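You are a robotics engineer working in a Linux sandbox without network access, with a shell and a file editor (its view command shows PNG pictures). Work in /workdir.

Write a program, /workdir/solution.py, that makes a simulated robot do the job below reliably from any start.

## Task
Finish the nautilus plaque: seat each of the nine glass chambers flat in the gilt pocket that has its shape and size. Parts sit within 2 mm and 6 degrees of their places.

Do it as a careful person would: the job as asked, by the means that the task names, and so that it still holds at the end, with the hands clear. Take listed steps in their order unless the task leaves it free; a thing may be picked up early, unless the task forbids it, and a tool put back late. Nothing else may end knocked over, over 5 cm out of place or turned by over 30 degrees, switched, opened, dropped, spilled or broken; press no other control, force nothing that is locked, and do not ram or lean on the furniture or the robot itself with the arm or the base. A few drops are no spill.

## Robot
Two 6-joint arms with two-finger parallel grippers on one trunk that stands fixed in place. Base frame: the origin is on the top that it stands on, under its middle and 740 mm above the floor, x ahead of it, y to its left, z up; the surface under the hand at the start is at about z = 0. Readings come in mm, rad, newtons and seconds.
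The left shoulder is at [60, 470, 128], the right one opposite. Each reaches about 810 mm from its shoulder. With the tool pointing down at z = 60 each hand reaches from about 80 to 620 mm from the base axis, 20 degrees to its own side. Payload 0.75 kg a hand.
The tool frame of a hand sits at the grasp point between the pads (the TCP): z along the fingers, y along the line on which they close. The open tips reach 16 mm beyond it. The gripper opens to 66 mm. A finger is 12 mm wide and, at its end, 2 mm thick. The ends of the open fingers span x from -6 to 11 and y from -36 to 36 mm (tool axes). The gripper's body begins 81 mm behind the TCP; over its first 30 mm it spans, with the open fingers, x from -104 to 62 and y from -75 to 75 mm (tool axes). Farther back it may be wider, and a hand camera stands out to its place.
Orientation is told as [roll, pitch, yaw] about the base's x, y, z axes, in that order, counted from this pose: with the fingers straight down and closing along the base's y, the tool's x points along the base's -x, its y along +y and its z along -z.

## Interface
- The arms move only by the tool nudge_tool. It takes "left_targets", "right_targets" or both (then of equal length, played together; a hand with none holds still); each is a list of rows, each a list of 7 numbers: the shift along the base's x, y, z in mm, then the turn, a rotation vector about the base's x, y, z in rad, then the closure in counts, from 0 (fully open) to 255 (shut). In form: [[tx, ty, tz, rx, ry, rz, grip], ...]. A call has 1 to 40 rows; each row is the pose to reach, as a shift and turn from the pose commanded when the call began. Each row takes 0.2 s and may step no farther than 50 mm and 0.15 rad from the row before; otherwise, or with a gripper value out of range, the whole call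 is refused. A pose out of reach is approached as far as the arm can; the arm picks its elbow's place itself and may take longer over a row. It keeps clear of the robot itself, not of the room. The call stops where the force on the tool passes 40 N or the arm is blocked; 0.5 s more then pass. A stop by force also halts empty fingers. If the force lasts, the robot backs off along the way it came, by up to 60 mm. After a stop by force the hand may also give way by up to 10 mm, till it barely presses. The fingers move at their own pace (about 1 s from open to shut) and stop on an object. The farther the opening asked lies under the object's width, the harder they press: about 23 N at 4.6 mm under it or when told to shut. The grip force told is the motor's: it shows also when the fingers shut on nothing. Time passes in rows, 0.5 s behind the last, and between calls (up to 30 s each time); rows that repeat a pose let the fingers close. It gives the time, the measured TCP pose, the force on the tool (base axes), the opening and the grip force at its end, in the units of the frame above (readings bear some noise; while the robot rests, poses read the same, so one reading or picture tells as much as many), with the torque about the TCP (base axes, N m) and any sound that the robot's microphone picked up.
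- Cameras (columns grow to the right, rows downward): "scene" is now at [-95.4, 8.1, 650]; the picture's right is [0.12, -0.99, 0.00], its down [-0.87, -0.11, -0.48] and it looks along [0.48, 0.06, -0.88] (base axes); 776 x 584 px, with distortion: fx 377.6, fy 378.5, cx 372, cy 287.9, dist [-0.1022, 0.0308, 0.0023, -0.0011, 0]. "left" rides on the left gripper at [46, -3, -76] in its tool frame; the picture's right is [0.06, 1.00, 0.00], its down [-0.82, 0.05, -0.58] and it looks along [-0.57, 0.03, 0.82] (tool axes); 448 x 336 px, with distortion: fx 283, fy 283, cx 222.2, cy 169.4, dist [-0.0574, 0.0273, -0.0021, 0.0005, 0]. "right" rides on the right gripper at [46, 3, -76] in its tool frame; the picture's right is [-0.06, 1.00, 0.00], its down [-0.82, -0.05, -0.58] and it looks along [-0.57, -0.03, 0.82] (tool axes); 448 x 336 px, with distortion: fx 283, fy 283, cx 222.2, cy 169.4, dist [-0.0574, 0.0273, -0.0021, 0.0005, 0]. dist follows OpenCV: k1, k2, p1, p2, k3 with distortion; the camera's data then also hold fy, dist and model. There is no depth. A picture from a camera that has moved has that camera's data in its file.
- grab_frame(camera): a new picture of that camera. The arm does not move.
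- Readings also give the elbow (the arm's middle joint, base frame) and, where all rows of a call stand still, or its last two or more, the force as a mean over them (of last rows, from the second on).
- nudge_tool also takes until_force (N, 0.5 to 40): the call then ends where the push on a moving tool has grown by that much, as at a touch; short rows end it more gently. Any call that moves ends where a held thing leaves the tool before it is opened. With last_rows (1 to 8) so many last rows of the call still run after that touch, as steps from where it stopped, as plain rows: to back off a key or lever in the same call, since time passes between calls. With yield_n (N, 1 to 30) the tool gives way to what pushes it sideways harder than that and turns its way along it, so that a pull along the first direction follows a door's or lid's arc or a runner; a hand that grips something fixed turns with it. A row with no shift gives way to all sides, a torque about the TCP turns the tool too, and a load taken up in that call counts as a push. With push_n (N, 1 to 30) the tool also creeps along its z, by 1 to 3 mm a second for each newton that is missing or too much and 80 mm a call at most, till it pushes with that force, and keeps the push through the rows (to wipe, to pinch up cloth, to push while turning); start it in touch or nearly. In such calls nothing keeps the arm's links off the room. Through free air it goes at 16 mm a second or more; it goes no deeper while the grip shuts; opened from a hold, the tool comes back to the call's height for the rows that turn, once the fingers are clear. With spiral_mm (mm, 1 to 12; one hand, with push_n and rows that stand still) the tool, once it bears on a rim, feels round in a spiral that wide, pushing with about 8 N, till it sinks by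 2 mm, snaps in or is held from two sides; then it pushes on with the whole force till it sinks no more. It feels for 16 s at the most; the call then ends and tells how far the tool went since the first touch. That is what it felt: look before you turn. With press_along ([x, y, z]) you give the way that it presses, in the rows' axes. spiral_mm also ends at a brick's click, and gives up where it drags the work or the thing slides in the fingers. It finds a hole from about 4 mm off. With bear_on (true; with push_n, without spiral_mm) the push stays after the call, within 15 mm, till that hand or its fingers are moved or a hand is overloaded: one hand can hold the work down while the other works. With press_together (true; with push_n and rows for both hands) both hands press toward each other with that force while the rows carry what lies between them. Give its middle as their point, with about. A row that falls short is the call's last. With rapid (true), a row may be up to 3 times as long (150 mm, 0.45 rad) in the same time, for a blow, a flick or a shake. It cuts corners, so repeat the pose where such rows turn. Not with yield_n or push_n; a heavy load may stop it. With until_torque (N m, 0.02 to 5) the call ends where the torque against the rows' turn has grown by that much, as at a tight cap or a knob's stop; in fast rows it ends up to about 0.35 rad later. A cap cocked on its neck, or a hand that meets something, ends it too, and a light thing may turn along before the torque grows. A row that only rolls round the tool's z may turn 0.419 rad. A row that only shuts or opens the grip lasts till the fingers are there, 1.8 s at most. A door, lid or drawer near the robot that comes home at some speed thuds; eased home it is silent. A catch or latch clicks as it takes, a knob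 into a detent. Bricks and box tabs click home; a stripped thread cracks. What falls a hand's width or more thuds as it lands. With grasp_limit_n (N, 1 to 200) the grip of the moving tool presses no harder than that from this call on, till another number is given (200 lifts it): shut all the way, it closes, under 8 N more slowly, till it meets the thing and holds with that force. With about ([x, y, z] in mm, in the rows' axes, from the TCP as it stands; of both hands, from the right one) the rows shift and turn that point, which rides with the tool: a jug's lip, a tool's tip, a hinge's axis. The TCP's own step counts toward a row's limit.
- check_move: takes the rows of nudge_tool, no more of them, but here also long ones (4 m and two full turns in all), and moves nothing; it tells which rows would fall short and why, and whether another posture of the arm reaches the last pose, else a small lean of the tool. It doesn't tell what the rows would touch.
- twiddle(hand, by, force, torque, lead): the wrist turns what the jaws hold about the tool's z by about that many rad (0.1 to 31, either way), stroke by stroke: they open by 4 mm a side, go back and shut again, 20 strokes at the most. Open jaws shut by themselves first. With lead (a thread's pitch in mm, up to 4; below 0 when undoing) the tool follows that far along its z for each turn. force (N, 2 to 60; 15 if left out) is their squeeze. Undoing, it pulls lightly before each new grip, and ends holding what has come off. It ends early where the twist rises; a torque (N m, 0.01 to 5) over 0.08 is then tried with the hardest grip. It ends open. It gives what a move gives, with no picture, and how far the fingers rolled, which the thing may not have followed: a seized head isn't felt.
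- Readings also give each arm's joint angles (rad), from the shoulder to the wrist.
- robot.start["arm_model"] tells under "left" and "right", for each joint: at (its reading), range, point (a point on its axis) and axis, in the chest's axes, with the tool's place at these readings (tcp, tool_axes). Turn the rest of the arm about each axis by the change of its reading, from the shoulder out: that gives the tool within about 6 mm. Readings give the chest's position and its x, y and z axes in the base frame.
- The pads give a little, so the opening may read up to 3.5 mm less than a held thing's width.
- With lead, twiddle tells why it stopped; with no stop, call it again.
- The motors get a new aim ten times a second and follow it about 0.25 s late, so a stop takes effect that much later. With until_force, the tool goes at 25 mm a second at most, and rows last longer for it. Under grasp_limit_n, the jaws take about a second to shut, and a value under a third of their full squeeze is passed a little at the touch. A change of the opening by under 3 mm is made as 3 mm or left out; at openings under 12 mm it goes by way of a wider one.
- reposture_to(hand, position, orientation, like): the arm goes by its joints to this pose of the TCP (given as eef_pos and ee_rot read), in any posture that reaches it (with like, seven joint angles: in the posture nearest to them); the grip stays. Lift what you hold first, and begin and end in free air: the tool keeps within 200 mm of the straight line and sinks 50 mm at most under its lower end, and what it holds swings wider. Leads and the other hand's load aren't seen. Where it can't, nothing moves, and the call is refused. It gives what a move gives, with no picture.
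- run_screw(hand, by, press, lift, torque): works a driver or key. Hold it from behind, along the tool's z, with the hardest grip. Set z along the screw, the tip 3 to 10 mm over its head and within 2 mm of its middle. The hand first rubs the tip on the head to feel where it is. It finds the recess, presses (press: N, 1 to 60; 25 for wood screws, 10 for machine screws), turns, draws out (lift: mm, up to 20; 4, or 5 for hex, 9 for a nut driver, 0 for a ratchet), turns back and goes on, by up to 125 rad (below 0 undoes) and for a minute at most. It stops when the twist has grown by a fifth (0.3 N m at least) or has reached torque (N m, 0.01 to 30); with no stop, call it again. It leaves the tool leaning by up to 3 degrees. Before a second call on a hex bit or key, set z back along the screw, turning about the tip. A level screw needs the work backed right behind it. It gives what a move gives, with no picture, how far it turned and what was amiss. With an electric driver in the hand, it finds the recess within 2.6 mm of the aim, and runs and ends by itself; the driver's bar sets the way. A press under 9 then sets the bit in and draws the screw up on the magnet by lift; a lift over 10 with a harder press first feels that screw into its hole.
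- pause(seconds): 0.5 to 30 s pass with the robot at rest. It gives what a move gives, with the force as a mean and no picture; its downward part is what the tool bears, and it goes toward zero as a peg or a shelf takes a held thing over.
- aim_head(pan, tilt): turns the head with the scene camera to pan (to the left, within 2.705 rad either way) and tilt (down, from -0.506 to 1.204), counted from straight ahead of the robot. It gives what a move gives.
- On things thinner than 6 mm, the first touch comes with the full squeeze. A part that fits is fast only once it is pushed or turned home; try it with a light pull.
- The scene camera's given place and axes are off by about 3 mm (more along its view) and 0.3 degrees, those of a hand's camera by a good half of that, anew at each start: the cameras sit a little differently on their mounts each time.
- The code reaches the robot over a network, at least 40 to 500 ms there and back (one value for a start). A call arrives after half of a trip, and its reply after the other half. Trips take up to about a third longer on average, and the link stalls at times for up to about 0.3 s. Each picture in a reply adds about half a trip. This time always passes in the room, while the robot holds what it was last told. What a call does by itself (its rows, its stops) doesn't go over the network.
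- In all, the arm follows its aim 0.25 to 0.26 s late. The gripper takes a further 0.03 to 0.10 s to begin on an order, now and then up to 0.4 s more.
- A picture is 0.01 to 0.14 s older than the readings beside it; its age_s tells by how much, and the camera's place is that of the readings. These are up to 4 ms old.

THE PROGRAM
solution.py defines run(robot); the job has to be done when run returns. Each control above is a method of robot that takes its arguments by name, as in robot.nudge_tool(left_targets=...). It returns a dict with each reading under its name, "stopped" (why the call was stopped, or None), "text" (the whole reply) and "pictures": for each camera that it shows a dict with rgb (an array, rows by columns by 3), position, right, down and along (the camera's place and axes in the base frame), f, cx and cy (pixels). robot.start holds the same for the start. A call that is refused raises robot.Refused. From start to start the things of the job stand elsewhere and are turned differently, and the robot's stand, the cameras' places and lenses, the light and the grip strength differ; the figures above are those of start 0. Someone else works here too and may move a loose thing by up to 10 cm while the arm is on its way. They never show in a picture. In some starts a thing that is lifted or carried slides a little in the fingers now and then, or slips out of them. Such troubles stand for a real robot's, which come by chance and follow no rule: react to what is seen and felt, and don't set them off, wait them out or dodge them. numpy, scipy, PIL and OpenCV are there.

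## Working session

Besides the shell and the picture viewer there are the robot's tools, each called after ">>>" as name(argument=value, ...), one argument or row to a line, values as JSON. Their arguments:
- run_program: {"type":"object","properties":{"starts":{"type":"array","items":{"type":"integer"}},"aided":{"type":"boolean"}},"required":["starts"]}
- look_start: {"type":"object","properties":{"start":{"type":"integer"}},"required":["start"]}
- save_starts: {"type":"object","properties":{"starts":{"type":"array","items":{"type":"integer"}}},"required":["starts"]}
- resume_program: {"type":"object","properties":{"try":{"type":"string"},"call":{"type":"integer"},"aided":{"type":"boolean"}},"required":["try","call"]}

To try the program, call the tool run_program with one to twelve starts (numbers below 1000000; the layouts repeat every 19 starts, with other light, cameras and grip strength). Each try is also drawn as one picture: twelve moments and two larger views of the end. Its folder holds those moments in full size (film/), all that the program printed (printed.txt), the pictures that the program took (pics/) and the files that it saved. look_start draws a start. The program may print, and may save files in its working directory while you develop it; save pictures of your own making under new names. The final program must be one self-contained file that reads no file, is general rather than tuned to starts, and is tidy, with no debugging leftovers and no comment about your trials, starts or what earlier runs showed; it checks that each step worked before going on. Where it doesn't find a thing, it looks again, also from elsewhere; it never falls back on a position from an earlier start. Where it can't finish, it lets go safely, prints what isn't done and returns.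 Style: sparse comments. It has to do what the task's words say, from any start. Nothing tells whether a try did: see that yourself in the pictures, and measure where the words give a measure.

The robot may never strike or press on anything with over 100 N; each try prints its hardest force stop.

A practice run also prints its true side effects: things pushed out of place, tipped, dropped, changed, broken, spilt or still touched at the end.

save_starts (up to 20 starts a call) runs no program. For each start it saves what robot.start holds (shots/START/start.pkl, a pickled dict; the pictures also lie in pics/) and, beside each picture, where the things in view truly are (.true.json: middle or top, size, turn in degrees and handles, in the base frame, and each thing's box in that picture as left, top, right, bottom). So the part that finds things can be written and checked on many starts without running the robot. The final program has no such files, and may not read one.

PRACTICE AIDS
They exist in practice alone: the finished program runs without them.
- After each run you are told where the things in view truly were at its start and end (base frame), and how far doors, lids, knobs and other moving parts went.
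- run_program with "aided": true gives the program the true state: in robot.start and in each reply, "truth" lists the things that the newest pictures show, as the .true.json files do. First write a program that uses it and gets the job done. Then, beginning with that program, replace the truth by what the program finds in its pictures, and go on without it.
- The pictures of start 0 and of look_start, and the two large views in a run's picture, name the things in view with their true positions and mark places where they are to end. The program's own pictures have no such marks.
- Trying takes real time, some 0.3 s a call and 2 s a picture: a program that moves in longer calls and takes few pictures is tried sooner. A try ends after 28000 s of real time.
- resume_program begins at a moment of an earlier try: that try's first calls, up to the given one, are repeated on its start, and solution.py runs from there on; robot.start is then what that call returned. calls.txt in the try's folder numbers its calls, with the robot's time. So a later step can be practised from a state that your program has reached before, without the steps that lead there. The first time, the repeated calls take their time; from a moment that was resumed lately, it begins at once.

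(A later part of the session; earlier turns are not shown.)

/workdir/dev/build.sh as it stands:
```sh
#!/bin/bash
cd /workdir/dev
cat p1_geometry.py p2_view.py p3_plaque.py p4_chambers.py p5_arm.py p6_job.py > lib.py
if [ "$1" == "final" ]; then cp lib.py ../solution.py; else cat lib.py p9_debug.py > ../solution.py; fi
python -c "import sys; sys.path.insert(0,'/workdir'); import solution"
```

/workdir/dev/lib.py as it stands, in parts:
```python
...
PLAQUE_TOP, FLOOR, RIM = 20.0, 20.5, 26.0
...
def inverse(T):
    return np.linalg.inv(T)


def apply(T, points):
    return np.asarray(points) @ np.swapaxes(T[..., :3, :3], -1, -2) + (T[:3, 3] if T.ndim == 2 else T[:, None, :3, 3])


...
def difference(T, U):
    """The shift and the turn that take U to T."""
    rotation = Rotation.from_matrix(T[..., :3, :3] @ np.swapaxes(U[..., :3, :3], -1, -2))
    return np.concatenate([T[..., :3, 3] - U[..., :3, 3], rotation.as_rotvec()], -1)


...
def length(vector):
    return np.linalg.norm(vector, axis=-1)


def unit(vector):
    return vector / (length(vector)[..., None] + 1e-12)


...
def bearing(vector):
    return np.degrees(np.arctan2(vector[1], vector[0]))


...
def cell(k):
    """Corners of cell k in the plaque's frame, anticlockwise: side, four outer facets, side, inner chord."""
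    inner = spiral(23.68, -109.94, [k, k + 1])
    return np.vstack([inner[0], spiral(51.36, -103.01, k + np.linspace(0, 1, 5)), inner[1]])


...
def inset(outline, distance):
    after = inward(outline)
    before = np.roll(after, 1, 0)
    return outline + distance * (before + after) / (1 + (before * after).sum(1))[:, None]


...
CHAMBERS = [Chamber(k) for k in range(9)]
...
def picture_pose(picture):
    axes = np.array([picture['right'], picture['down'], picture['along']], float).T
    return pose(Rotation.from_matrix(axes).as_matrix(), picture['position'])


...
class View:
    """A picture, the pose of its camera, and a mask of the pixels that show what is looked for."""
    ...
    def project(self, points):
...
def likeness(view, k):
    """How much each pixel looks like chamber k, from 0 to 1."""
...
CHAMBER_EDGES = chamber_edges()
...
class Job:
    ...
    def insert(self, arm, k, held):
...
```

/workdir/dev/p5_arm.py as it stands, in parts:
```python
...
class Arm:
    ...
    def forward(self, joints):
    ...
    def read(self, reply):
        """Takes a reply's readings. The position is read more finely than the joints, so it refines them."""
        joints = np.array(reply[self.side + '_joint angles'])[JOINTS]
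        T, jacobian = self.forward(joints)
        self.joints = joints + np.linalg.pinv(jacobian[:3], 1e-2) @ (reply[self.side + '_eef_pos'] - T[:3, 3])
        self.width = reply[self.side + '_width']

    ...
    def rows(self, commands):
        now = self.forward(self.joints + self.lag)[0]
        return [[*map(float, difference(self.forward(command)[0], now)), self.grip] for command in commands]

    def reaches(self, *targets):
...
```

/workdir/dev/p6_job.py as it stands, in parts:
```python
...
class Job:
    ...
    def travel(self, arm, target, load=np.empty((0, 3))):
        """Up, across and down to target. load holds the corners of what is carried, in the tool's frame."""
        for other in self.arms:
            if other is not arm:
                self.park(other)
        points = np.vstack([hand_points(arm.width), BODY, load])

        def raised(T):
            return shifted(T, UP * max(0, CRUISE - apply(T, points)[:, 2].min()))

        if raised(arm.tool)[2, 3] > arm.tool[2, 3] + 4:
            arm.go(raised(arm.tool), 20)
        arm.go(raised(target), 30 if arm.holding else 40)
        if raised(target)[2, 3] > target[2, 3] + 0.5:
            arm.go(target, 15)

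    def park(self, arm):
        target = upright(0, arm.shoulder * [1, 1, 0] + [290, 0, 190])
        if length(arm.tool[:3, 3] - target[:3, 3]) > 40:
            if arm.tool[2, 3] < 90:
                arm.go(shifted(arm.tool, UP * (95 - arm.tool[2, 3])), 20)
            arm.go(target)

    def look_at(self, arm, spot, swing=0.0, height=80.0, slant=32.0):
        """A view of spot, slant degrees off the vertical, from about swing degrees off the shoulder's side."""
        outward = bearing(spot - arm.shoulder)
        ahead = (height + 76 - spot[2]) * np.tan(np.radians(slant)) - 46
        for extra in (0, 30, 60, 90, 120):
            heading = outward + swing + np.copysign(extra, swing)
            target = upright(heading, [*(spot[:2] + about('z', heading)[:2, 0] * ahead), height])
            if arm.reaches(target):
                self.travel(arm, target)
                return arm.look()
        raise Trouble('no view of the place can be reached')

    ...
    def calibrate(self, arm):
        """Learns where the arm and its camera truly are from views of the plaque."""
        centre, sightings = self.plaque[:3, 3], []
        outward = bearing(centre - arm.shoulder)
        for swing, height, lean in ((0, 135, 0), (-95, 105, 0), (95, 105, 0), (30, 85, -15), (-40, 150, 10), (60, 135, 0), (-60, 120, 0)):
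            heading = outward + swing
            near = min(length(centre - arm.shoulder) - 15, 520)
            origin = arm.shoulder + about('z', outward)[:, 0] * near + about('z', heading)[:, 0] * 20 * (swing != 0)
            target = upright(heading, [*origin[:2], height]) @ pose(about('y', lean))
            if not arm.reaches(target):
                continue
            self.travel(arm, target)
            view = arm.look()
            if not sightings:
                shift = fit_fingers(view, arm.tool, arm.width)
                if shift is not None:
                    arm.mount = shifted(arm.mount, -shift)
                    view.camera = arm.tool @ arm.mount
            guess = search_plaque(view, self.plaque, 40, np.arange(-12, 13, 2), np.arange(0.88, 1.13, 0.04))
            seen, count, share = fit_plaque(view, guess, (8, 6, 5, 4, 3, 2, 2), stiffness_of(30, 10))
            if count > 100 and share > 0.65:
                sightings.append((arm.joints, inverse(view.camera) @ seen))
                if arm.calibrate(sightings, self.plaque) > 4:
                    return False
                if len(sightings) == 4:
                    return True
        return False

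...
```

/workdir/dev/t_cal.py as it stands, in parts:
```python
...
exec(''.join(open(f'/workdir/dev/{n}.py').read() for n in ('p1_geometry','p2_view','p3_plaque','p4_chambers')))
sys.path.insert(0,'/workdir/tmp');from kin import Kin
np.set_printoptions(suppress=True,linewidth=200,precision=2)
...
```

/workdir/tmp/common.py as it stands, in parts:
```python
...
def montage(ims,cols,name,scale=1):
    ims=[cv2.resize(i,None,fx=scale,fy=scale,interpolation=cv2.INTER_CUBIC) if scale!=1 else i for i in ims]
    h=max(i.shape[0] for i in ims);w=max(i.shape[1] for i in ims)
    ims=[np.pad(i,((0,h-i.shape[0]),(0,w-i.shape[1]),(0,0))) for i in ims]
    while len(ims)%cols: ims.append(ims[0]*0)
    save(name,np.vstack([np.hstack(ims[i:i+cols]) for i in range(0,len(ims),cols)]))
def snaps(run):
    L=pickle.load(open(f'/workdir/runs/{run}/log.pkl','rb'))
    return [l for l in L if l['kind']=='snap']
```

>>> run_program(
  starts=[19],
  aided=true,
)

```text
start 19: the program ran to its end; ended at 164 s after 101 calls; force stops 0; side effects: none; picture: runs/011_start19/film.png
truly, at the start (base frame, mm): teal glass chamber middle [178.0, 152.0, 16.0], turned -155.0 degrees; teal glass chamber middle [255.0, -231.0, 16.0], turned 27.0 degrees; teal glass chamber middle [247.0, 202.0, 16.0], turned -149.0 degrees; blue glass chamber middle [181.0, -234.0, 16.0], turned 43.0 degrees; blue glass chamber middle [186.0, 302.0, 16.0], turned -177.0 degrees; green glass chamber middle [310.0, -310.0, 16.0], turned 72.0 degrees; green glass chamber middle [324.0, 173.0, 16.0], turned 37.0 degrees; white glass chamber middle [197.0, -337.0, 16.0], turned 179.0 degrees; brown glass chamber middle [331.0, 343.0, 16.0], turned 132.0 degrees; nautilus plaque middle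 [248.0, -5.0, 13.0], turned -90.0 degrees; left glass chamber board middle [248.0, 245.0, 4.0], turned -90.0 degrees; right glass chamber board middle [248.0, -255.0, 4.0], turned -90.0 degrees
truly, at the end (base frame, mm): teal glass chamber middle [178.0, 152.0, 16.0], turned -155.0 degrees; teal glass chamber middle [255.0, -231.0, 16.0], turned 27.0 degrees; teal glass chamber middle [247.0, 202.0, 16.0], turned -149.0 degrees; blue glass chamber middle [181.0, -234.0, 16.0], turned 43.0 degrees; blue glass chamber middle [186.0, 302.0, 16.0], turned -177.0 degrees; green glass chamber middle [310.0, -310.0, 16.0], turned 72.0 degrees; green glass chamber middle [324.0, 173.0, 16.0], turned 37.0 degrees; white glass chamber middle [197.0, -337.0, 16.0], turned 179.0 degrees; brown glass chamber middle [331.0, 343.0, 16.0], turned 132.0 degrees; left glass chamber board middle [248.0, 245.0, 4.0], turned -90.0 degrees; right glass chamber board middle [248.0, -255.0, 4.0], turned -90.0 degrees
stopped: the plaque is not to be seen
not seated, counted from the smallest: [1, 2, 3, 4, 5, 6, 7, 8, 9]
calls 101 pics 20 sim 164 real 95
```

```bash
cd /workdir && head -16 runs/011_start19/trace.txt | cut -c1-330
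```

```text
[5 12s] survey [245.  -6.] 0 {0: [[174.0, 152.0], [254.0, -234.0], [246.0, 200.0]], 1: [[254.0, -234.0], [174.0, 152.0], [246.0, 200.0]], 2: [[246.0, 200.0], [254.0, -234.0], [174.0, 152.0]], 3: [[180.0, -232.0], [184.0, 302.0], [174.0, -88.0]], 4: [[184.0, 302.0], [180.0, -232.0], [174.0, -88.0]], 5: [[302.0, -310.0], [324.0, 1
[7 18s]    line True [-0.28  2.92 -7.    0.44  0.16  0.01] [-5.6, 13.2, -2.3]
[8 18s]    plaque pic 1 311 0.96 [-0.35 -0.62  1.66 -0.67  2.49 -0.95]
[8 18s]  cal left 0.1 [ 1.15  0.18  0.04 -2.53 -0.69 -3.69] [-1.8  -1.88 -0.03]
[11 24s]    plaque pic 2 219 0.94 [ 2.04 -0.4   5.98  0.07 -0.32  0.02]
[11 24s]  cal left 0.8 [ 1.03  0.13  0.07 -2.35 -0.61 -3.82] [-1.7  -2.48 -0.05]
[12 24s]   check left hand would fall short: row 5 (row 5: joint 6 at its end (1 is at the shoulder); short by 4.0 mm and 1.536 rad; another posture of the arm reaches the last 
[16 34s]    plaque pic 3 251 0.98 [ 0.84 -0.46 -0.08 -0.29  0.05 -0.07]
[16 34s]  cal left 0.8 [ 0.68  0.07  0.2  -2.34 -0.6  -4.14] [-4.29 -4.08  0.05]
[19 41s]    plaque pic 4 317 1.0 [-0.53 -0.48  0.66  0.1   0.14 -0.06]
[19 41s]  cal left 0.9 [ 0.61  0.36 -0.24 -2.35 -0.51 -4.18] [-5.52 -2.88  0.21]
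[20 41s]   check right hand would fall short: row 2 (row 2: the arm would meet the other arm; short by 98.0 mm and 0.209 rad; no clear posture reaches the last pose from here)
[21 41s]   check right hand would fall short: row 3 (row 3: the arm would meet the other arm; short by 81.0 mm and 0.052 rad; no clear posture reaches the last pose from here)
[22 41s]   check right hand would fall short: row 3 (row 3: the arm would meet the other arm; short by 156.0 mm and 0.716 rad; no clear posture reaches the last pose from here)
[23 41s]   check right hand would fall short: row 2 (row 2: the arm would meet the other arm; short by 109.0 mm and 0.314 rad; no clear posture reaches the last pose from here)
[24 41s]   check right hand would fall short: row 2 (row 2: the arm would meet the other arm; short by 69.0 mm and 0.07 rad; no clear posture reaches the last pose from here; it
```

```bash
cd /workdir/dev && python - <<'E'
s=open('p5_arm.py').read()
s=s.replace("""        now = self.forward(self.joints + self.lag)[0]
        return [[*map(float, difference(self.forward(command)[0], now)), self.grip] for command in commands]
""","""        now, rows, before = self.forward(self.joints + self.lag)[0], [], np.zeros(3)
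        for command in commands:
            change = difference(self.forward(command)[0], now)
            before = min((change[3:], change[3:] - 2 * np.pi * unit(change[3:])), key=lambda way: length(way - before))
            rows.append([*map(float, change[:3]), *map(float, before), self.grip])
        return rows
""")
open('p5_arm.py','w').write(s)
s=open('p6_job.py').read()
s=s.replace("""        for other in self.arms:
            if other is not arm:
                self.park(other)
        points = np.vstack""","""        self.make_way(arm)
        points = np.vstack""")
s=s.replace("""    def look_at(self""","""    def make_way(self, arm):
        self.park(self.arms[1 - self.arms.index(arm)])

    def look_at(self""")
s=s.replace("""        outward = bearing(spot - arm.shoulder)
        ahead =""","""        self.make_way(arm)
        outward = bearing(spot - arm.shoulder)
        ahead =""")
s=s.replace("""        centre, sightings = self.plaque[:3, 3], []
""","""        self.make_way(arm)
        centre, sightings = self.plaque[:3, 3], []
""")
open('p6_job.py','w').write(s)
E
./build.sh
```

```text
(no output)
```

>>> run_program(
  starts=[19],
  aided=true,
)

```text
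start 19: the program ran to its end; ended at 245 s after 112 calls; force stops 0; side effects: none; picture: runs/012_start19/film.png
truly, at the start (base frame, mm): teal glass chamber middle [178.0, 152.0, 16.0], turned -155.0 degrees; teal glass chamber middle [255.0, -231.0, 16.0], turned 27.0 degrees; teal glass chamber middle [247.0, 202.0, 16.0], turned -149.0 degrees; blue glass chamber middle [181.0, -234.0, 16.0], turned 43.0 degrees; blue glass chamber middle [186.0, 302.0, 16.0], turned -177.0 degrees; green glass chamber middle [310.0, -310.0, 16.0], turned 72.0 degrees; green glass chamber middle [324.0, 173.0, 16.0], turned 37.0 degrees; white glass chamber middle [197.0, -337.0, 16.0], turned 179.0 degrees; brown glass chamber middle [331.0, 343.0, 16.0], turned 132.0 degrees; nautilus plaque middle [248.0, -5.0, 13.0], turned -90.0 degrees; left glass chamber board middle [248.0, 245.0, 4.0], turned -90.0 degrees; right glass chamber board middle [248.0, -255.0, 4.0], turned -90.0 degrees
truly, at the end (base frame, mm): teal glass chamber middle [178.0, 152.0, 16.0], turned -155.0 degrees; teal glass chamber middle [255.0, -231.0, 16.0], turned 27.0 degrees; teal glass chamber middle [247.0, 202.0, 16.0], turned -149.0 degrees; blue glass chamber middle [189.0, -173.0, 16.0], turned 32.0 degrees; blue glass chamber middle [186.0, 302.0, 16.0], turned -177.0 degrees; green glass chamber middle [310.0, -310.0, 16.0], turned 72.0 degrees; green glass chamber middle [324.0, 173.0, 16.0], turned 37.0 degrees; white glass chamber middle [197.0, -337.0, 16.0], turned 179.0 degrees; brown glass chamber middle [331.0, 343.0, 16.0], turned 132.0 degrees; left glass chamber board middle [248.0, 245.0, 4.0], turned -90.0 degrees; nautilus plaque middle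 [248.0, -5.0, 13.0], turned -90.0 degrees; right glass chamber board middle [248.0, -255.0, 4.0], turned -90.0 degrees
chamber 1: it is no longer where it was
stopped: a pose is out of reach
Traceback (most recent call last):
  File "solution.py", line 1301, in run
    try: _run(Spy(robot))
         ~~~~^^^^^^^^^^^^
  File "solution.py", line 1230, in run
    job.let_go(arm)
    ~~~~~~~~~~^^^^^
  File "solution.py", line 1158, in let_go
    arm.line(shifted(arm.tool, UP * (75 - arm.tool[2, 3])), 8)
    ~~~~~~~~^^^^^^^^^^^^^^^^^^^^^^^^^^^^^^^^^^^^^^^^^^^^^^^^^^
  File "solution.py", line 1263, in g
    try: r = f(*a, **kw)
             ~^^^^^^^^^^
  File "solution.py", line 622, in line
    raise Trouble('a pose is out of reach')
<run_path>.Trouble: a pose is out of reach

calls 112 pics 28 sim 245 real 142
```

```bash
cd /workdir && tail -n +10 runs/012_start19/trace.txt | cut -c1-230 | grep -v "^  File\|^    " | head -70
```

```text
[17 41s]    line True [ 0.45  1.54 -5.58  0.74  0.46 -0.11] [4.6, -13.2, -1.1]
[18 41s]    plaque pic 4 257 0.98 [ 1.12 -0.11 -0.28 -0.16 -0.11 -0.15]
[18 41s]  cal left 0.9 [ 0.78  0.11  0.14 -2.34 -0.62 -4.03] [-3.67 -3.44  0.15]
[20 49s]    line True [-0.76 -3.19  3.87 -0.74  0.14  0.03] [-6.1, -2.2, -4.1]
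[22 54s]    line True [ 1.09 -4.64 -3.1  -0.03  0.19 -0.16] [-3.3, -10.9, -1.8]
[23 54s]    plaque pic 5 374 0.97 [-0.7  -0.52  1.75  0.04  1.22 -0.03]
[23 54s]  cal right 0.1 [ 0.67  0.13  0.12 -1.11 -0.67 -1.23] [-2.75 -1.94 -0.05]
[26 60s]    plaque pic 6 276 0.97 [ 0.48 -0.47 -0.31  0.29  0.14 -0.01]
[26 60s]  cal right 0.5 [ 0.69  0.08  0.19 -1.17 -0.51 -1.2 ] [-2.42 -1.29 -0.05]
[29 71s]    line True [ 0.02  0.03 -9.39 -1.2   0.51 -0.02] [-0.1, 0.1, -2.9]
[30 71s]    plaque pic 7 191 0.91 [ 1.63 -1.3   6.39 -0.05 -0.14  0.01]
[30 71s]  cal right 0.6 [ 0.4   0.07  0.22 -1.11 -0.52 -1.49] [-4.22 -0.34 -0.08]
[33 76s]    plaque pic 8 228 0.99 [-0.42  0.25 -0.16  0.05  0.14  0.08]
[33 76s]  cal right 0.9 [ 0.05  0.35 -0.31 -1.12 -0.25 -1.8 ] [-7.46 -0.13 -0.22]
[35 85s]    line True [-2.02  2.22  4.11 -0.81  0.19 -0.24] [-7.6, 0.5, -4.5]
[37 91s]    line True [ 2.97  2.74  2.8  -0.08  0.98  0.35] [-2.3, 8.7, -0.8]
[41 96s]  identify pics [9, 10] [0, 1, 2] [0.68, 0.7] (1, array([172.74, 159.57,  14.07]), 0.0, 'low', 6.1)
[43 103s]    line True [ 0.35 -5.32  2.46 -0.85 -0.05  0.11] [-3.7, -1.1, -2.7]
[45 108s]    line True [ 0.68 -1.86  3.77 -0.69 -0.77 -0.37] [-4.9, -5.8, -1.1]
[46 108s]  examine failed 0 [ 254. -234.   18.]
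[48 115s]    line True [-0.78  4.39  3.7   0.9  -0.18  0.51] [-7.0, 0.3, -5.0]
[53 125s]    line True [-0.24 -3.68  1.63  1.35 -1.1  -0.71] [-5.9, 6.1, -1.7]
[54 125s]  identify pics [12, 13] [0, 1, 2] [0.85, 0.84] (2, array([240.15, 200.64,  16.73]), 0.0, 'low', 8.7)
[56 132s]    line True [ 2.02 -4.04  1.04 -0.97 -0.08 -0.11] [-6.5, -0.7, -4.0]
[58 134s] survey [245.  -6.] 0 {0: [[174.0, 152.0], [254.0, -234.0], [246.0, 200.0]], 1: [[254.0, -234.0], [174.0, 152.0], [246.0, 200.0]], 2: [[246.0, 200.0], [254.0, -234.0], [174.0, 152.0]], 3: [[180.0, -232.0], [184.0, 302.0],
[60 140s]    line True [-0.92 -3.08  3.06 -0.47 -0.56  0.15] [-4.9, -5.8, -0.2]
[64 144s]  identify pics [15, 16] [0, 1, 2] [0.72] None
[66 149s]    line True [1.9  2.07 4.62 0.51 1.27 0.42] [3.2, 4.1, -1.2]
[67 149s]  identify pics [15, 16, 17] [0, 1, 2] [0.73] None
[67 149s]  identify pics [16, 17] [0, 1, 2] [0.75, 0.55] (1, array([ 253.64, -237.5 ,   12.29]), 4.2, 'low', 3.4)
[72 166s]    line True [ 3.96  2.85  2.72 -0.01  0.66  0.03] [-2.8, 5.2, -1.3]
[76 171s]  identify pics [18, 19] [0, 1, 2] [0.79] None
[78 176s]    line True [ 1.97 -3.26  5.3   0.68 -0.95 -0.15] [4.9, -5.5, -0.1]
[79 176s]  identify pics [18, 19, 20] [0, 1, 2] [0.7] None
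[79 176s]  identify pics [19, 20] [0, 1, 2] [0.77] (2, array([183.26, 303.39,  16.43]), 12.3, 'low', 5.1)
[82 187s]    line True [ 0.65 -0.22 -3.95 -0.04  0.84  0.03] [-6.8, -1.4, -4.9]
[84 192s]    line True [ 0.46 -3.11 -3.33 -0.81  0.31 -0.71] [-4.8, -6.6, 1.2]
[85 192s]  examine failed 0 [ 198. -236.   18.]
[87 199s]    line True [ 0.53  3.1  -3.81  0.24  1.    0.16] [-6.1, 1.2, -3.8]
[89 200s] survey [245.  -6.] 0 {0: [[174.0, 152.0], [254.0, -234.0], [246.0, 200.0]], 1: [[174.0, 152.0], [254.0, -234.0], [246.0, 200.0]], 2: [[246.0, 200.0], [252.0, -234.0], [174.0, 152.0]], 3: [[188.0, -170.0], [184.0, 302.0],
[91 208s]    line True [ 3.46  4.26 -5.4   0.99  0.38 -0.06] [-1.4, 7.8, -1.7]
[94 212s]    line True [-1.42  0.24 -4.17  1.    0.08 -0.69] [-2.7, 3.4, -0.4]
[95 212s]  identify pics [23, 24] [0, 1, 2] [0.72] None
[98 217s]  identify pics [23, 24, 25] [0, 1, 2] [0.78] (0, array([173.38, 157.78,  15.  ]), 10.7, 'low', 3.6)
[100 217s]  grip left 0 [-1.  0.  0.] 23.1 12
[104 234s]   recheck pic 26 [0.49] [-0.16 -0.24 -0.11 -0.01  0.02 -2.23]
[106 238s]    line True [-0.31  0.38 -7.17  1.3   0.41 -0.31] [-0.9, -1.8, 4.0]
[108 240s]    settled  [-0.53  0.27 -0.03 -0.15  0.1   0.01]
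[109 242s]    line True [-0.47  1.16 -1.93  0.16  0.16 -0.08] [0.0, -2.0, 4.0]
[111 245s]    settled  [-0.37  0.66 -0.52 -0.06  0.07  0.15]
[112 245s] recheck TROUBLE it is no longer where it was
[112 245s] pick TROUBLE it is no longer where it was
[112 245s] line TROUBLE a pose is out of reach
[112 245s] seat TROUBLE a pose is out of reach
[112 245s] line TROUBLE a pose is out of reach
[112 245s] Traceback (most recent call last):
<run_path>.Trouble: a pose is out of reach
```

```bash
cd /workdir/dev && cat > dbg.py <<'E'
from lib import *
import pickle,sys,time
sys.path.insert(0,'/workdir/tmp');from common import montage
np.set_printoptions(suppress=True,linewidth=200,precision=2)
SIZES=[(26,27),(29,37),(32,36),(41,33),(48,34),(38,43),(44,58),(50,52),(66,52)]
def tr(T,k):
    for t in T or []:
        if t['name'].endswith('chamber') and tuple(int(v) for v in t['size'][:2])==SIZES[k]: return t
def truthpose(k,T):
    c=CHAMBERS[k];P=T@inverse(c.seat);o=inset(cell(k),2.52);return apply(P,[[*(o.min(0)+o.max(0))/2,FLOOR+8]])[0],bearing(P[:3,0])-90
def load(run): return pickle.load(open(f'/workdir/runs/{run}/log.pkl','rb'))
def unpack(PICS,p):
    v=View(PICS[p[0]]['pic'],p[1]);v.clear=np.unpackbits(p[2])[:v.clear.size].reshape(v.clear.shape).astype(np.float32);v.id=p[0];return v
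def overlay(v,k,T,z=2,half=70,like=False,text=''):
    im=v.rgb if not like else np.dstack([likeness(v,k)*255]*3)
    im=im*(.75+.25*v.clear[...,None])
    im=cv2.resize(im.astype(np.uint8),None,fx=z,fy=z,interpolation=cv2.INTER_CUBIC);uv=(v.project(apply(T,CHAMBERS[k].corners))+.5)*z-.5
    f=(inverse(T)@v.camera)[:3,3]@CHAMBERS[k].normals.T>CHAMBERS[k].depths
    for a,b,u,fa,fb,_ in zip(*CHAMBER_EDGES):
        if f[fa] or f[fb]: cv2.circle(im,tuple(np.round((uv[a]+(uv[b]-uv[a])*u)*8).astype(int).tolist()),10,(255,0,0),-1,cv2.LINE_AA,3)
    c=np.round(uv.mean(0)).astype(int);h=half*z;im=np.pad(im,((h,h),(h,h),(0,0)));c=np.clip(c,0,[447*z,335*z]);im=im[c[1]:c[1]+2*h,c[0]:c[0]+2*h].copy()
    cv2.putText(im,f'{v.id} {text}',(4,16),0,.55,(255,255,0),2);return im
def deg(d): return np.r_[d[:3],np.degrees(d[3:])]
E
cat > a.py <<'E'
from dbg import *
PICS,LOG=load('012_start19')
for side in ('left','right'):
    P=[(i,p) for i,p in enumerate(PICS) if p.get('side')==side];M=[inverse(p['read'])@picture_pose(p['pic']) for i,p in P]
    for (i,p),m in zip(P,M): print(side,i,deg(difference(m,M[0])),np.degrees(p['joints']).round())
ims=[]
for l in LOG:
    if l['kind']=='identify' and l['many']>1:
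        ims+=[overlay(unpack(PICS,p),l['k'],l['pose'],3,45,text=f"k{l['k']} {l['score']:.2f}") for p in l['views'][-2:]]
    if l['kind']=='recheck': ims.append(overlay(unpack(PICS,l['views'][0]),l['k'],l['pose'],2,67))
montage(ims,6,'m1.png')
E
python a.py
```

```text
left 1 [0. 0. 0. 0. 0. 0.] [69. 33. 61.  0. 87.  0.]
left 2 [ 1.16 -0.62 -0.32 -0.09  0.07  0.03] [ 69.  33.  64.   4.  85. -90.]
left 3 [-0.33 -1.12 -0.15  0.02  0.04  0.06] [65. 33. 65.  2. 82. 97.]
left 4 [-0.15 -0.31  0.06  0.02  0.09 -0.03] [69. 29. 78. -6. 62. 38.]
left 9 [ 0.68 -0.25 -0.14  0.04  0.06  0.04] [ 72.   8. 108.   3.  65. -34.]
left 10 [-0.09 -0.4  -0.18  0.06  0.12 -0.  ] [ 66.  10. 106.   0.  66.  40.]
left 12 [ 0.44  0.07 -0.18  0.05  0.07  0.04] [ 57.   7. 110.   3.  64. -33.]
left 13 [-0.44 -0.86 -0.21  0.07  0.11 -0.03] [ 52.   8. 107.   0.  65.  40.]
left 18 [ 0.52 -0.04 -0.31  0.07  0.06  0.01] [ 58. -15. 134.   3.  61. -32.]
left 19 [-0.45 -0.72 -0.28  0.05  0.11  0.01] [ 49. -12. 132.   0.  61.  39.]
left 20 [-0.24 -1.66 -0.32  0.04  0.16 -0.06] [ 42. -22. 139.   1.  62. 103.]
left 23 [ 0.49 -0.36 -0.33  0.02  0.01  0.07] [ 72.   9. 109.   2.  64. -33.]
left 24 [-0.1  -0.33 -0.19  0.03  0.04  0.03] [ 65.  10. 107.   2.  65.  39.]
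left 25 [-0.54 -1.33 -0.43  0.06  0.09  0.08] [ 62.   2. 117.   2.  62. 107.]
left 26 [ 0.31 -1.71 -0.12  0.09  0.12  0.11] [  74.    8.  114.   -6.   66. -169.]
left 27 [ 1.09 -2.   -0.66 -0.02  0.16 -0.08] [  74.   10.  118.   -8.   59. -170.]
right 5 [0. 0. 0. 0. 0. 0.] [68. 29. 66.  0. 85. -0.]
right 6 [ 0.26  0.17  0.17  0.02 -0.07  0.06] [66. 32. 66. -1. 84. 94.]
right 7 [ 0.75 -0.11  0.39 -0.06 -0.03  0.04] [ 70.  32.  68.   1.  81. -92.]
right 8 [ 0.2  -0.26  0.24  0.03 -0.05  0.07] [ 66.  28.  80.   9.  61. -34.]
right 11 [0.26 0.25 0.49 0.09 0.01 0.06] [ 45.   3. 114.  -0.  63.  37.]
right 15 [-0.01  0.03 -0.06  0.05  0.01  0.09] [ 45.   3. 114.   0.  63.  36.]
right 16 [ 0.08 -0.2   0.32  0.04  0.01 -0.04] [ 52.   6. 112.   3.  64. -36.]
right 17 [ 0.64 -0.07  0.3  -0.08 -0.05  0.07] [  55.   -3.  121.    3.   62. -104.]
right 21 [ 0.21  0.15  0.23  0.06 -0.06  0.03] [ 53.  -2. 122.   1.  61.  36.]
```

View /workdir/dev/m1.png

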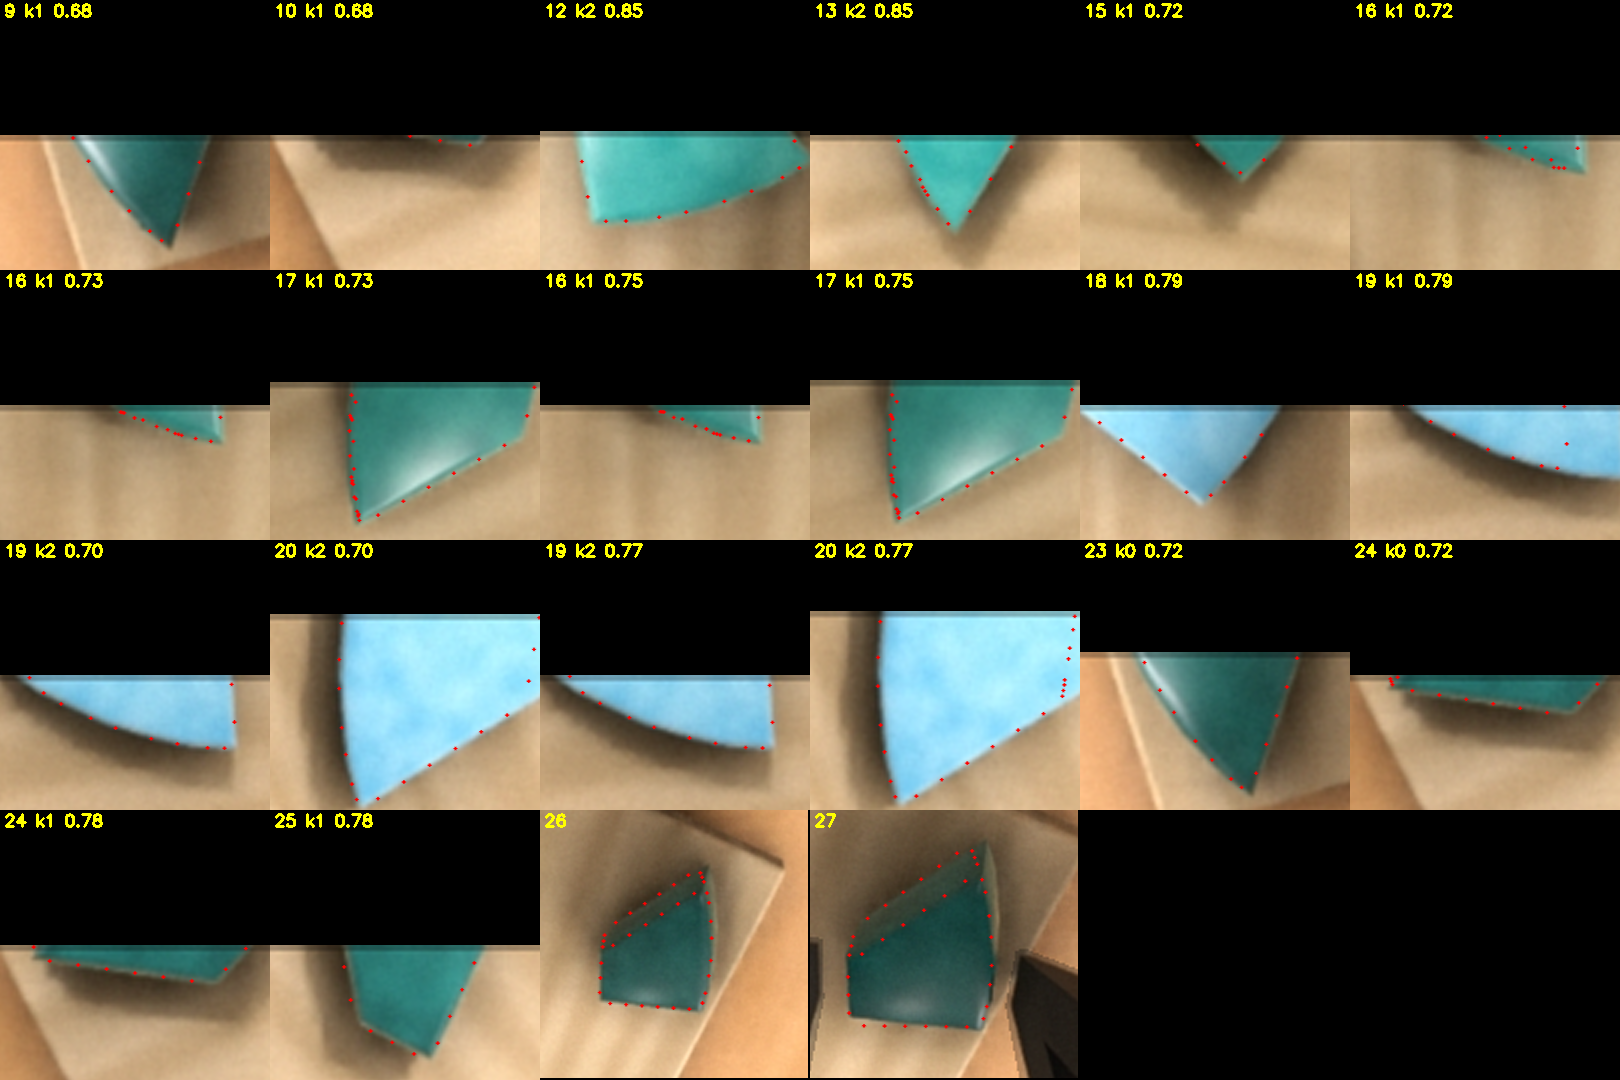

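```bash
cd /workdir; cat build.sh; wc -l dev/p*.py; cat dev/p1_geometry.py dev/p2_view.py
```

```text
  131 dev/p1_geometry.py
  132 dev/p2_view.py
   85 dev/p3_plaque.py
  163 dev/p4_chambers.py
  192 dev/p5_arm.py
  530 dev/p6_job.py
   73 dev/p9_debug.py
 1306 total
"""Seats the nine glass chambers of the nautilus plaque. Lengths are in mm, poses are 4x4 matrices."""
import cv2
import numpy as np
from scipy import ndimage
from scipy.optimize import least_squares
from scipy.spatial.transform import Rotation

UP = np.array([0.0, 0.0, 1.0])
DOWNWARD = np.diag([-1.0, 1.0, -1.0])

PLAQUE_HALF = np.array([90.0, 105.0])
PLAQUE_TOP, FLOOR, RIM = 20.0, 20.5, 26.0
THICK = 16.0
TIP = np.array([4.0, 0.0, 15.7])


# ---------------------------------------------------------------- geometry

def pose(rotation=np.eye(3), origin=(0, 0, 0)):
    rotation, origin = np.asarray(rotation, float), np.asarray(origin, float)
    T = np.zeros(np.broadcast_shapes(rotation.shape[:-2], origin.shape[:-1]) + (4, 4))
    T[..., :3, :3], T[..., :3, 3], T[..., 3, 3] = rotation, origin, 1
    return T


def turn(vector):
    return Rotation.from_rotvec(vector).as_matrix()


def about(axis, degrees):
    return Rotation.from_euler(axis, degrees, degrees=True).as_matrix()


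def inverse(T):
    return np.linalg.inv(T)


def apply(T, points):
    return np.asarray(points) @ np.swapaxes(T[..., :3, :3], -1, -2) + (T[:3, 3] if T.ndim == 2 else T[:, None, :3, 3])


def moved(T, change):
    return pose(turn(change[..., 3:]) @ T[..., :3, :3], T[..., :3, 3] + change[..., :3])


def difference(T, U):
    """The shift and the turn that take U to T."""
    rotation = Rotation.from_matrix(T[..., :3, :3] @ np.swapaxes(U[..., :3, :3], -1, -2))
    return np.concatenate([T[..., :3, 3] - U[..., :3, 3], rotation.as_rotvec()], -1)


def shifted(T, shift):
    return pose(origin=shift) @ T


def length(vector):
    return np.linalg.norm(vector, axis=-1)


def unit(vector):
    return vector / (length(vector)[..., None] + 1e-12)


def tilt(T):
    return np.degrees(np.arccos(np.clip(T[..., 2, 2], -1, 1)))


def bearing(vector):
    return np.degrees(np.arctan2(vector[1], vector[0]))


def levelled(T, height):
    axis = np.cross(T[:3, 2], UP)
    return pose(turn(unit(axis) * np.radians(tilt(T))) @ T[:3, :3], [T[0, 3], T[1, 3], height])


def spiral(radius, start, steps):
    steps = np.asarray(steps, float)
    angle = np.radians(start + 37 * steps)
    return (14.33, 0.53) + (radius * 1.0794 ** steps)[:, None] * np.stack([np.cos(angle), np.sin(angle)], 1)


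def cell(k):
    """Corners of cell k in the plaque's frame, anticlockwise: side, four outer facets, side, inner chord."""
    inner = spiral(23.68, -109.94, [k, k + 1])
    return np.vstack([inner[0], spiral(51.36, -103.01, k + np.linspace(0, 1, 5)), inner[1]])


def inward(outline):
    along = unit(np.roll(outline, -1, 0) - outline)
    return np.stack([-along[:, 1], along[:, 0]], 1)


def inset(outline, distance):
    after = inward(outline)
    before = np.roll(after, 1, 0)
    return outline + distance * (before + after) / (1 + (before * after).sum(1))[:, None]


def prism(outline, low, high):
    return np.vstack([np.c_[outline, np.full(len(outline), z)] for z in (low, high)])


class Chamber:
    """A chamber's shape. Its frame lies midway on the line of grip: y from the chord to the arc, z up."""

    def __init__(self, k):
        outline = inset(cell(k), 2.95)
        outward = inward(outline)[-1]
        chord = (outline[0] + outline[-1]) / 2
        self.width = ((outline - chord) @ outward).max()
        self.seat = pose(about('z', bearing(outward) - 90), [*(chord + outward * self.width / 2), FLOOR + THICK / 2])
        self.outline = (outline - self.seat[:2, 3]) @ self.seat[:2, :2]
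        self.corners = prism(self.outline, -THICK / 2, THICK / 2)
        self.normals = np.vstack([np.c_[-inward(self.outline), np.zeros(7)], -UP, UP])
        self.depths = (self.corners @ self.normals.T).max(0)
        moments = cv2.moments(self.outline.astype(np.float32))
        self.middle = np.array([moments['m10'], moments['m01'], 0]) / moments['m00']
        self.radius = length(self.corners - self.middle).max()


CHAMBERS = [Chamber(k) for k in range(9)]


def finger(width, side):
    """Corners of a finger in the tool's frame; the first five run along its outline as the hand's camera sees it."""
    points = np.array([[-8, 0, -25], [-1.2, 0, 15.7], [9.1, 0, 15.7], [9.1, 0.6, 15.7], [17.1, 19, -25],
                       [17.1, 0, -25], [-8, 19, -25], [-1.2, 0.6, 15.7]])
    return (points + [0, width / 2, 0]) * [1, side, 1]


# ---------------------------------------------------------------- pictures

def picture_pose(picture):
    axes = np.array([picture['right'], picture['down'], picture['along']], float).T
    return pose(Rotation.from_matrix(axes).as_matrix(), picture['position'])


def sample(image, pixels):
    flat = np.ascontiguousarray(pixels, np.float32).reshape(-1, 2)
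    rows = np.pad(flat, ((0, -len(flat) % 512), (0, 0))).reshape(-1, 512, 2)
    values = cv2.remap(image, rows, None, cv2.INTER_LINEAR, borderMode=cv2.BORDER_REPLICATE)
    return values.reshape((-1,) + image.shape[2:])[:len(flat)].reshape(pixels.shape[:-1] + image.shape[2:])


def blur(image, sigma):
    return cv2.GaussianBlur(image, (0, 0), sigma)


def disc(radius):
    return cv2.getStructuringElement(cv2.MORPH_ELLIPSE, (2 * radius + 1,) * 2)


class View:
    """A picture, the pose of its camera, and a mask of the pixels that show what is looked for."""

    def __init__(self, picture, camera):
        self.camera = camera
        self.rgb = np.asarray(picture['rgb'], np.float32)
        self.focal = np.array([picture['f'], picture.get('fy', picture['f'])], float)
        self.centre = np.array([picture['cx'], picture['cy']], float)
        self.distortion = np.array(picture.get('dist', np.zeros(5)), float)
        self.log = np.log(blur(self.rgb, 0.6) + 12)
        self.clear = np.pad(np.ones(np.subtract(self.rgb.shape[:2], 4), np.float32), 2)

    def project(self, points):
        local = (points - self.camera[:3, 3]) @ self.camera[:3, :3]
        depth = np.maximum(local[..., 2], 1)
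        x, y = np.clip(local[..., 0] / depth, -1.6, 1.6), np.clip(local[..., 1] / depth, -1.6, 1.6)
        k1, k2, p1, p2, k3 = self.distortion
        r2 = x * x + y * y
        gain = 1 + r2 * (k1 + r2 * (k2 + r2 * k3))
        return np.stack([x * gain + 2 * p1 * x * y + p2 * (r2 + 2 * x * x),
                         y * gain + p1 * (r2 + 2 * y * y) + 2 * p2 * x * y], -1) * self.focal + self.centre

    def on_plane(self, pixel, height):
        normalised = ((np.asarray(pixel, float) - self.centre) / self.focal).reshape(1, 1, 2)
        ray = self.camera[:3, :3] @ np.append(cv2.undistortPoints(normalised, np.eye(3), self.distortion), 1)
        return self.camera[:3, 3] + ray * (height - self.camera[2, 3]) / ray[2]

    def shadow(self, points, margin=0):
        mask = np.zeros(self.clear.shape, np.uint8)
        cv2.fillConvexPoly(mask, cv2.convexHull(np.round(self.project(points) * 8).astype(np.int32)), 1, shift=3)
        return (cv2.dilate(mask, disc(margin)) if margin else mask) > 0

    def from_above(self, image, centre, half, step, height):
        """The picture laid onto a level plane (rows along x, columns along y), and where it is valid."""
        xs, ys = (c + np.arange(-h, h + 1e-6, step) for c, h in zip(centre, np.broadcast_to(half, 2)))
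        grid = np.stack(np.meshgrid(xs, ys, [height], indexing='ij'), -1)[:, :, 0]
        pixels = self.project(grid)
        ahead = (grid - self.camera[:3, 3]) @ self.camera[:3, 2] > 10
        return sample(image, pixels), (sample(self.clear, pixels) > 0.99) & ahead, grid

    def across(self, points, tangents, outward):
        """Pixels of points on edges, and the edges' normals in the picture, signed like outward."""
        pixels = self.project(points)
        along = self.project(points + tangents) - pixels
        normals = unit(np.stack([-along[..., 1], along[..., 0]], -1))
        sign = np.sign(((self.project(points + outward) - pixels) * normals).sum(-1))
        return pixels, normals * sign[..., None], length(along)

    def slopes(self, points, normals, pivot):
        """How far edge points go along their normals, in pixels, as the body shifts and turns about pivot."""
        local = (points - self.camera[:3, 3]) @ self.camera[:3, :3]
        depth = np.maximum(local[..., 2:], 1)
        flat = normals * self.focal / depth
        slope = np.concatenate([flat, -(flat * local[..., :2]).sum(-1, keepdims=True) / depth], -1)
        slope = slope @ self.camera[:3, :3].T
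        return np.concatenate([slope, np.cross(points - pivot, slope)], -1)


def peak(response, steps):
    """Place and height of the highest inner maximum along the last axis."""
    inner = response[..., 1:-1]
    inner = np.where((inner >= response[..., :-2]) & (inner >= response[..., 2:]), inner, 0)
    best = (inner * (1 - 0.4 * (steps[1:-1] / steps[-1]) ** 2)).argmax(-1)[..., None]
    a, b, c = (np.take_along_axis(response, best + i, -1)[..., 0] for i in range(3))
    fraction = np.clip((a - c) / (2 * np.minimum(a - 2 * b + c, -1e-9)), -0.5, 0.5)
    return steps[best[..., 0] + 1] + fraction * (steps[1] - steps[0]), np.take_along_axis(inner, best, -1)[..., 0]


def robust_step(slopes, offsets, weights, scale, stiffness, pull):
    """The change of pose that best meets the measured edge offsets and a prior, ignoring outliers."""
    change = np.zeros(slopes.shape[:-2] + (6,))
    for width in (3 * scale, 1.5 * scale, scale, scale):
        miss = offsets - (slopes @ change[..., None])[..., 0]
        weighted = np.swapaxes(slopes * (weights / (1 + (miss / width) ** 2) / scale ** 2)[..., None], -1, -2)
        change = np.linalg.solve(weighted @ slopes + stiffness,
                                 weighted @ offsets[..., None] + stiffness @ pull[..., None])[..., 0]
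    return change


def stiffness_of(shift, degrees, axes=np.eye(3)):
    spread = np.r_[np.broadcast_to(shift, 3), np.radians(np.broadcast_to(degrees, 3))]
    frame = np.kron(np.eye(2), axes)
    return frame @ np.diag(spread ** -2.0) @ frame.T


def fit_fingers(view, tool, width):
    """The shift, in the tool's axes, of the fingers as the picture shows them; None if they aren't seen well."""
    rows = []
    for side in (1, -1):
        corners = finger(width, side)
        for a, b, fractions, outward in ((1, 2, np.linspace(0.2, 0.8, 6), (0, -side, 0)),
                                         (1, 0, np.linspace(0.06, 0.6, 10), (0, -side, 0)),
                                         (3, 4, np.linspace(0.06, 0.5, 10), (1, 0, 0))):
            rows += [(corners[a] + (corners[b] - corners[a]) * u, unit(corners[b] - corners[a]), outward) for u in fractions]
    points, tangents, outward = (np.array(column, float) for column in zip(*rows))
    image = blur(view.rgb.max(2), 0.6)
    seen = tool
    for reach in (14, 8, 4, 2, 2):
        placed = apply(seen, points)
        pixels, across, _ = view.across(placed, tangents @ tool[:3, :3].T, outward @ tool[:3, :3].T)
        steps = np.arange(-reach - 1, reach + 1.01, 0.5)
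        values = sample(image, pixels[:, None] + across[:, None] * steps[:, None])
        offsets, strength = peak((values[:, 2:] - values[:, :-2]) * (values[:, :-2] < 150), steps[1:-1])
        seen = moved(seen, robust_step(view.slopes(placed, across, seen[:3, 3]), offsets, 1.0 * (strength > 8),
                                       0.2 + reach / 6, stiffness_of(3, 1e-3), difference(tool, seen)))
    if np.mean((strength > 8) & (abs(offsets) < 1)) < 0.7:
        return None
    return (seen[:3, 3] - tool[:3, 3]) @ tool[:3, :3]

cat: build.sh: No such file or directory
```

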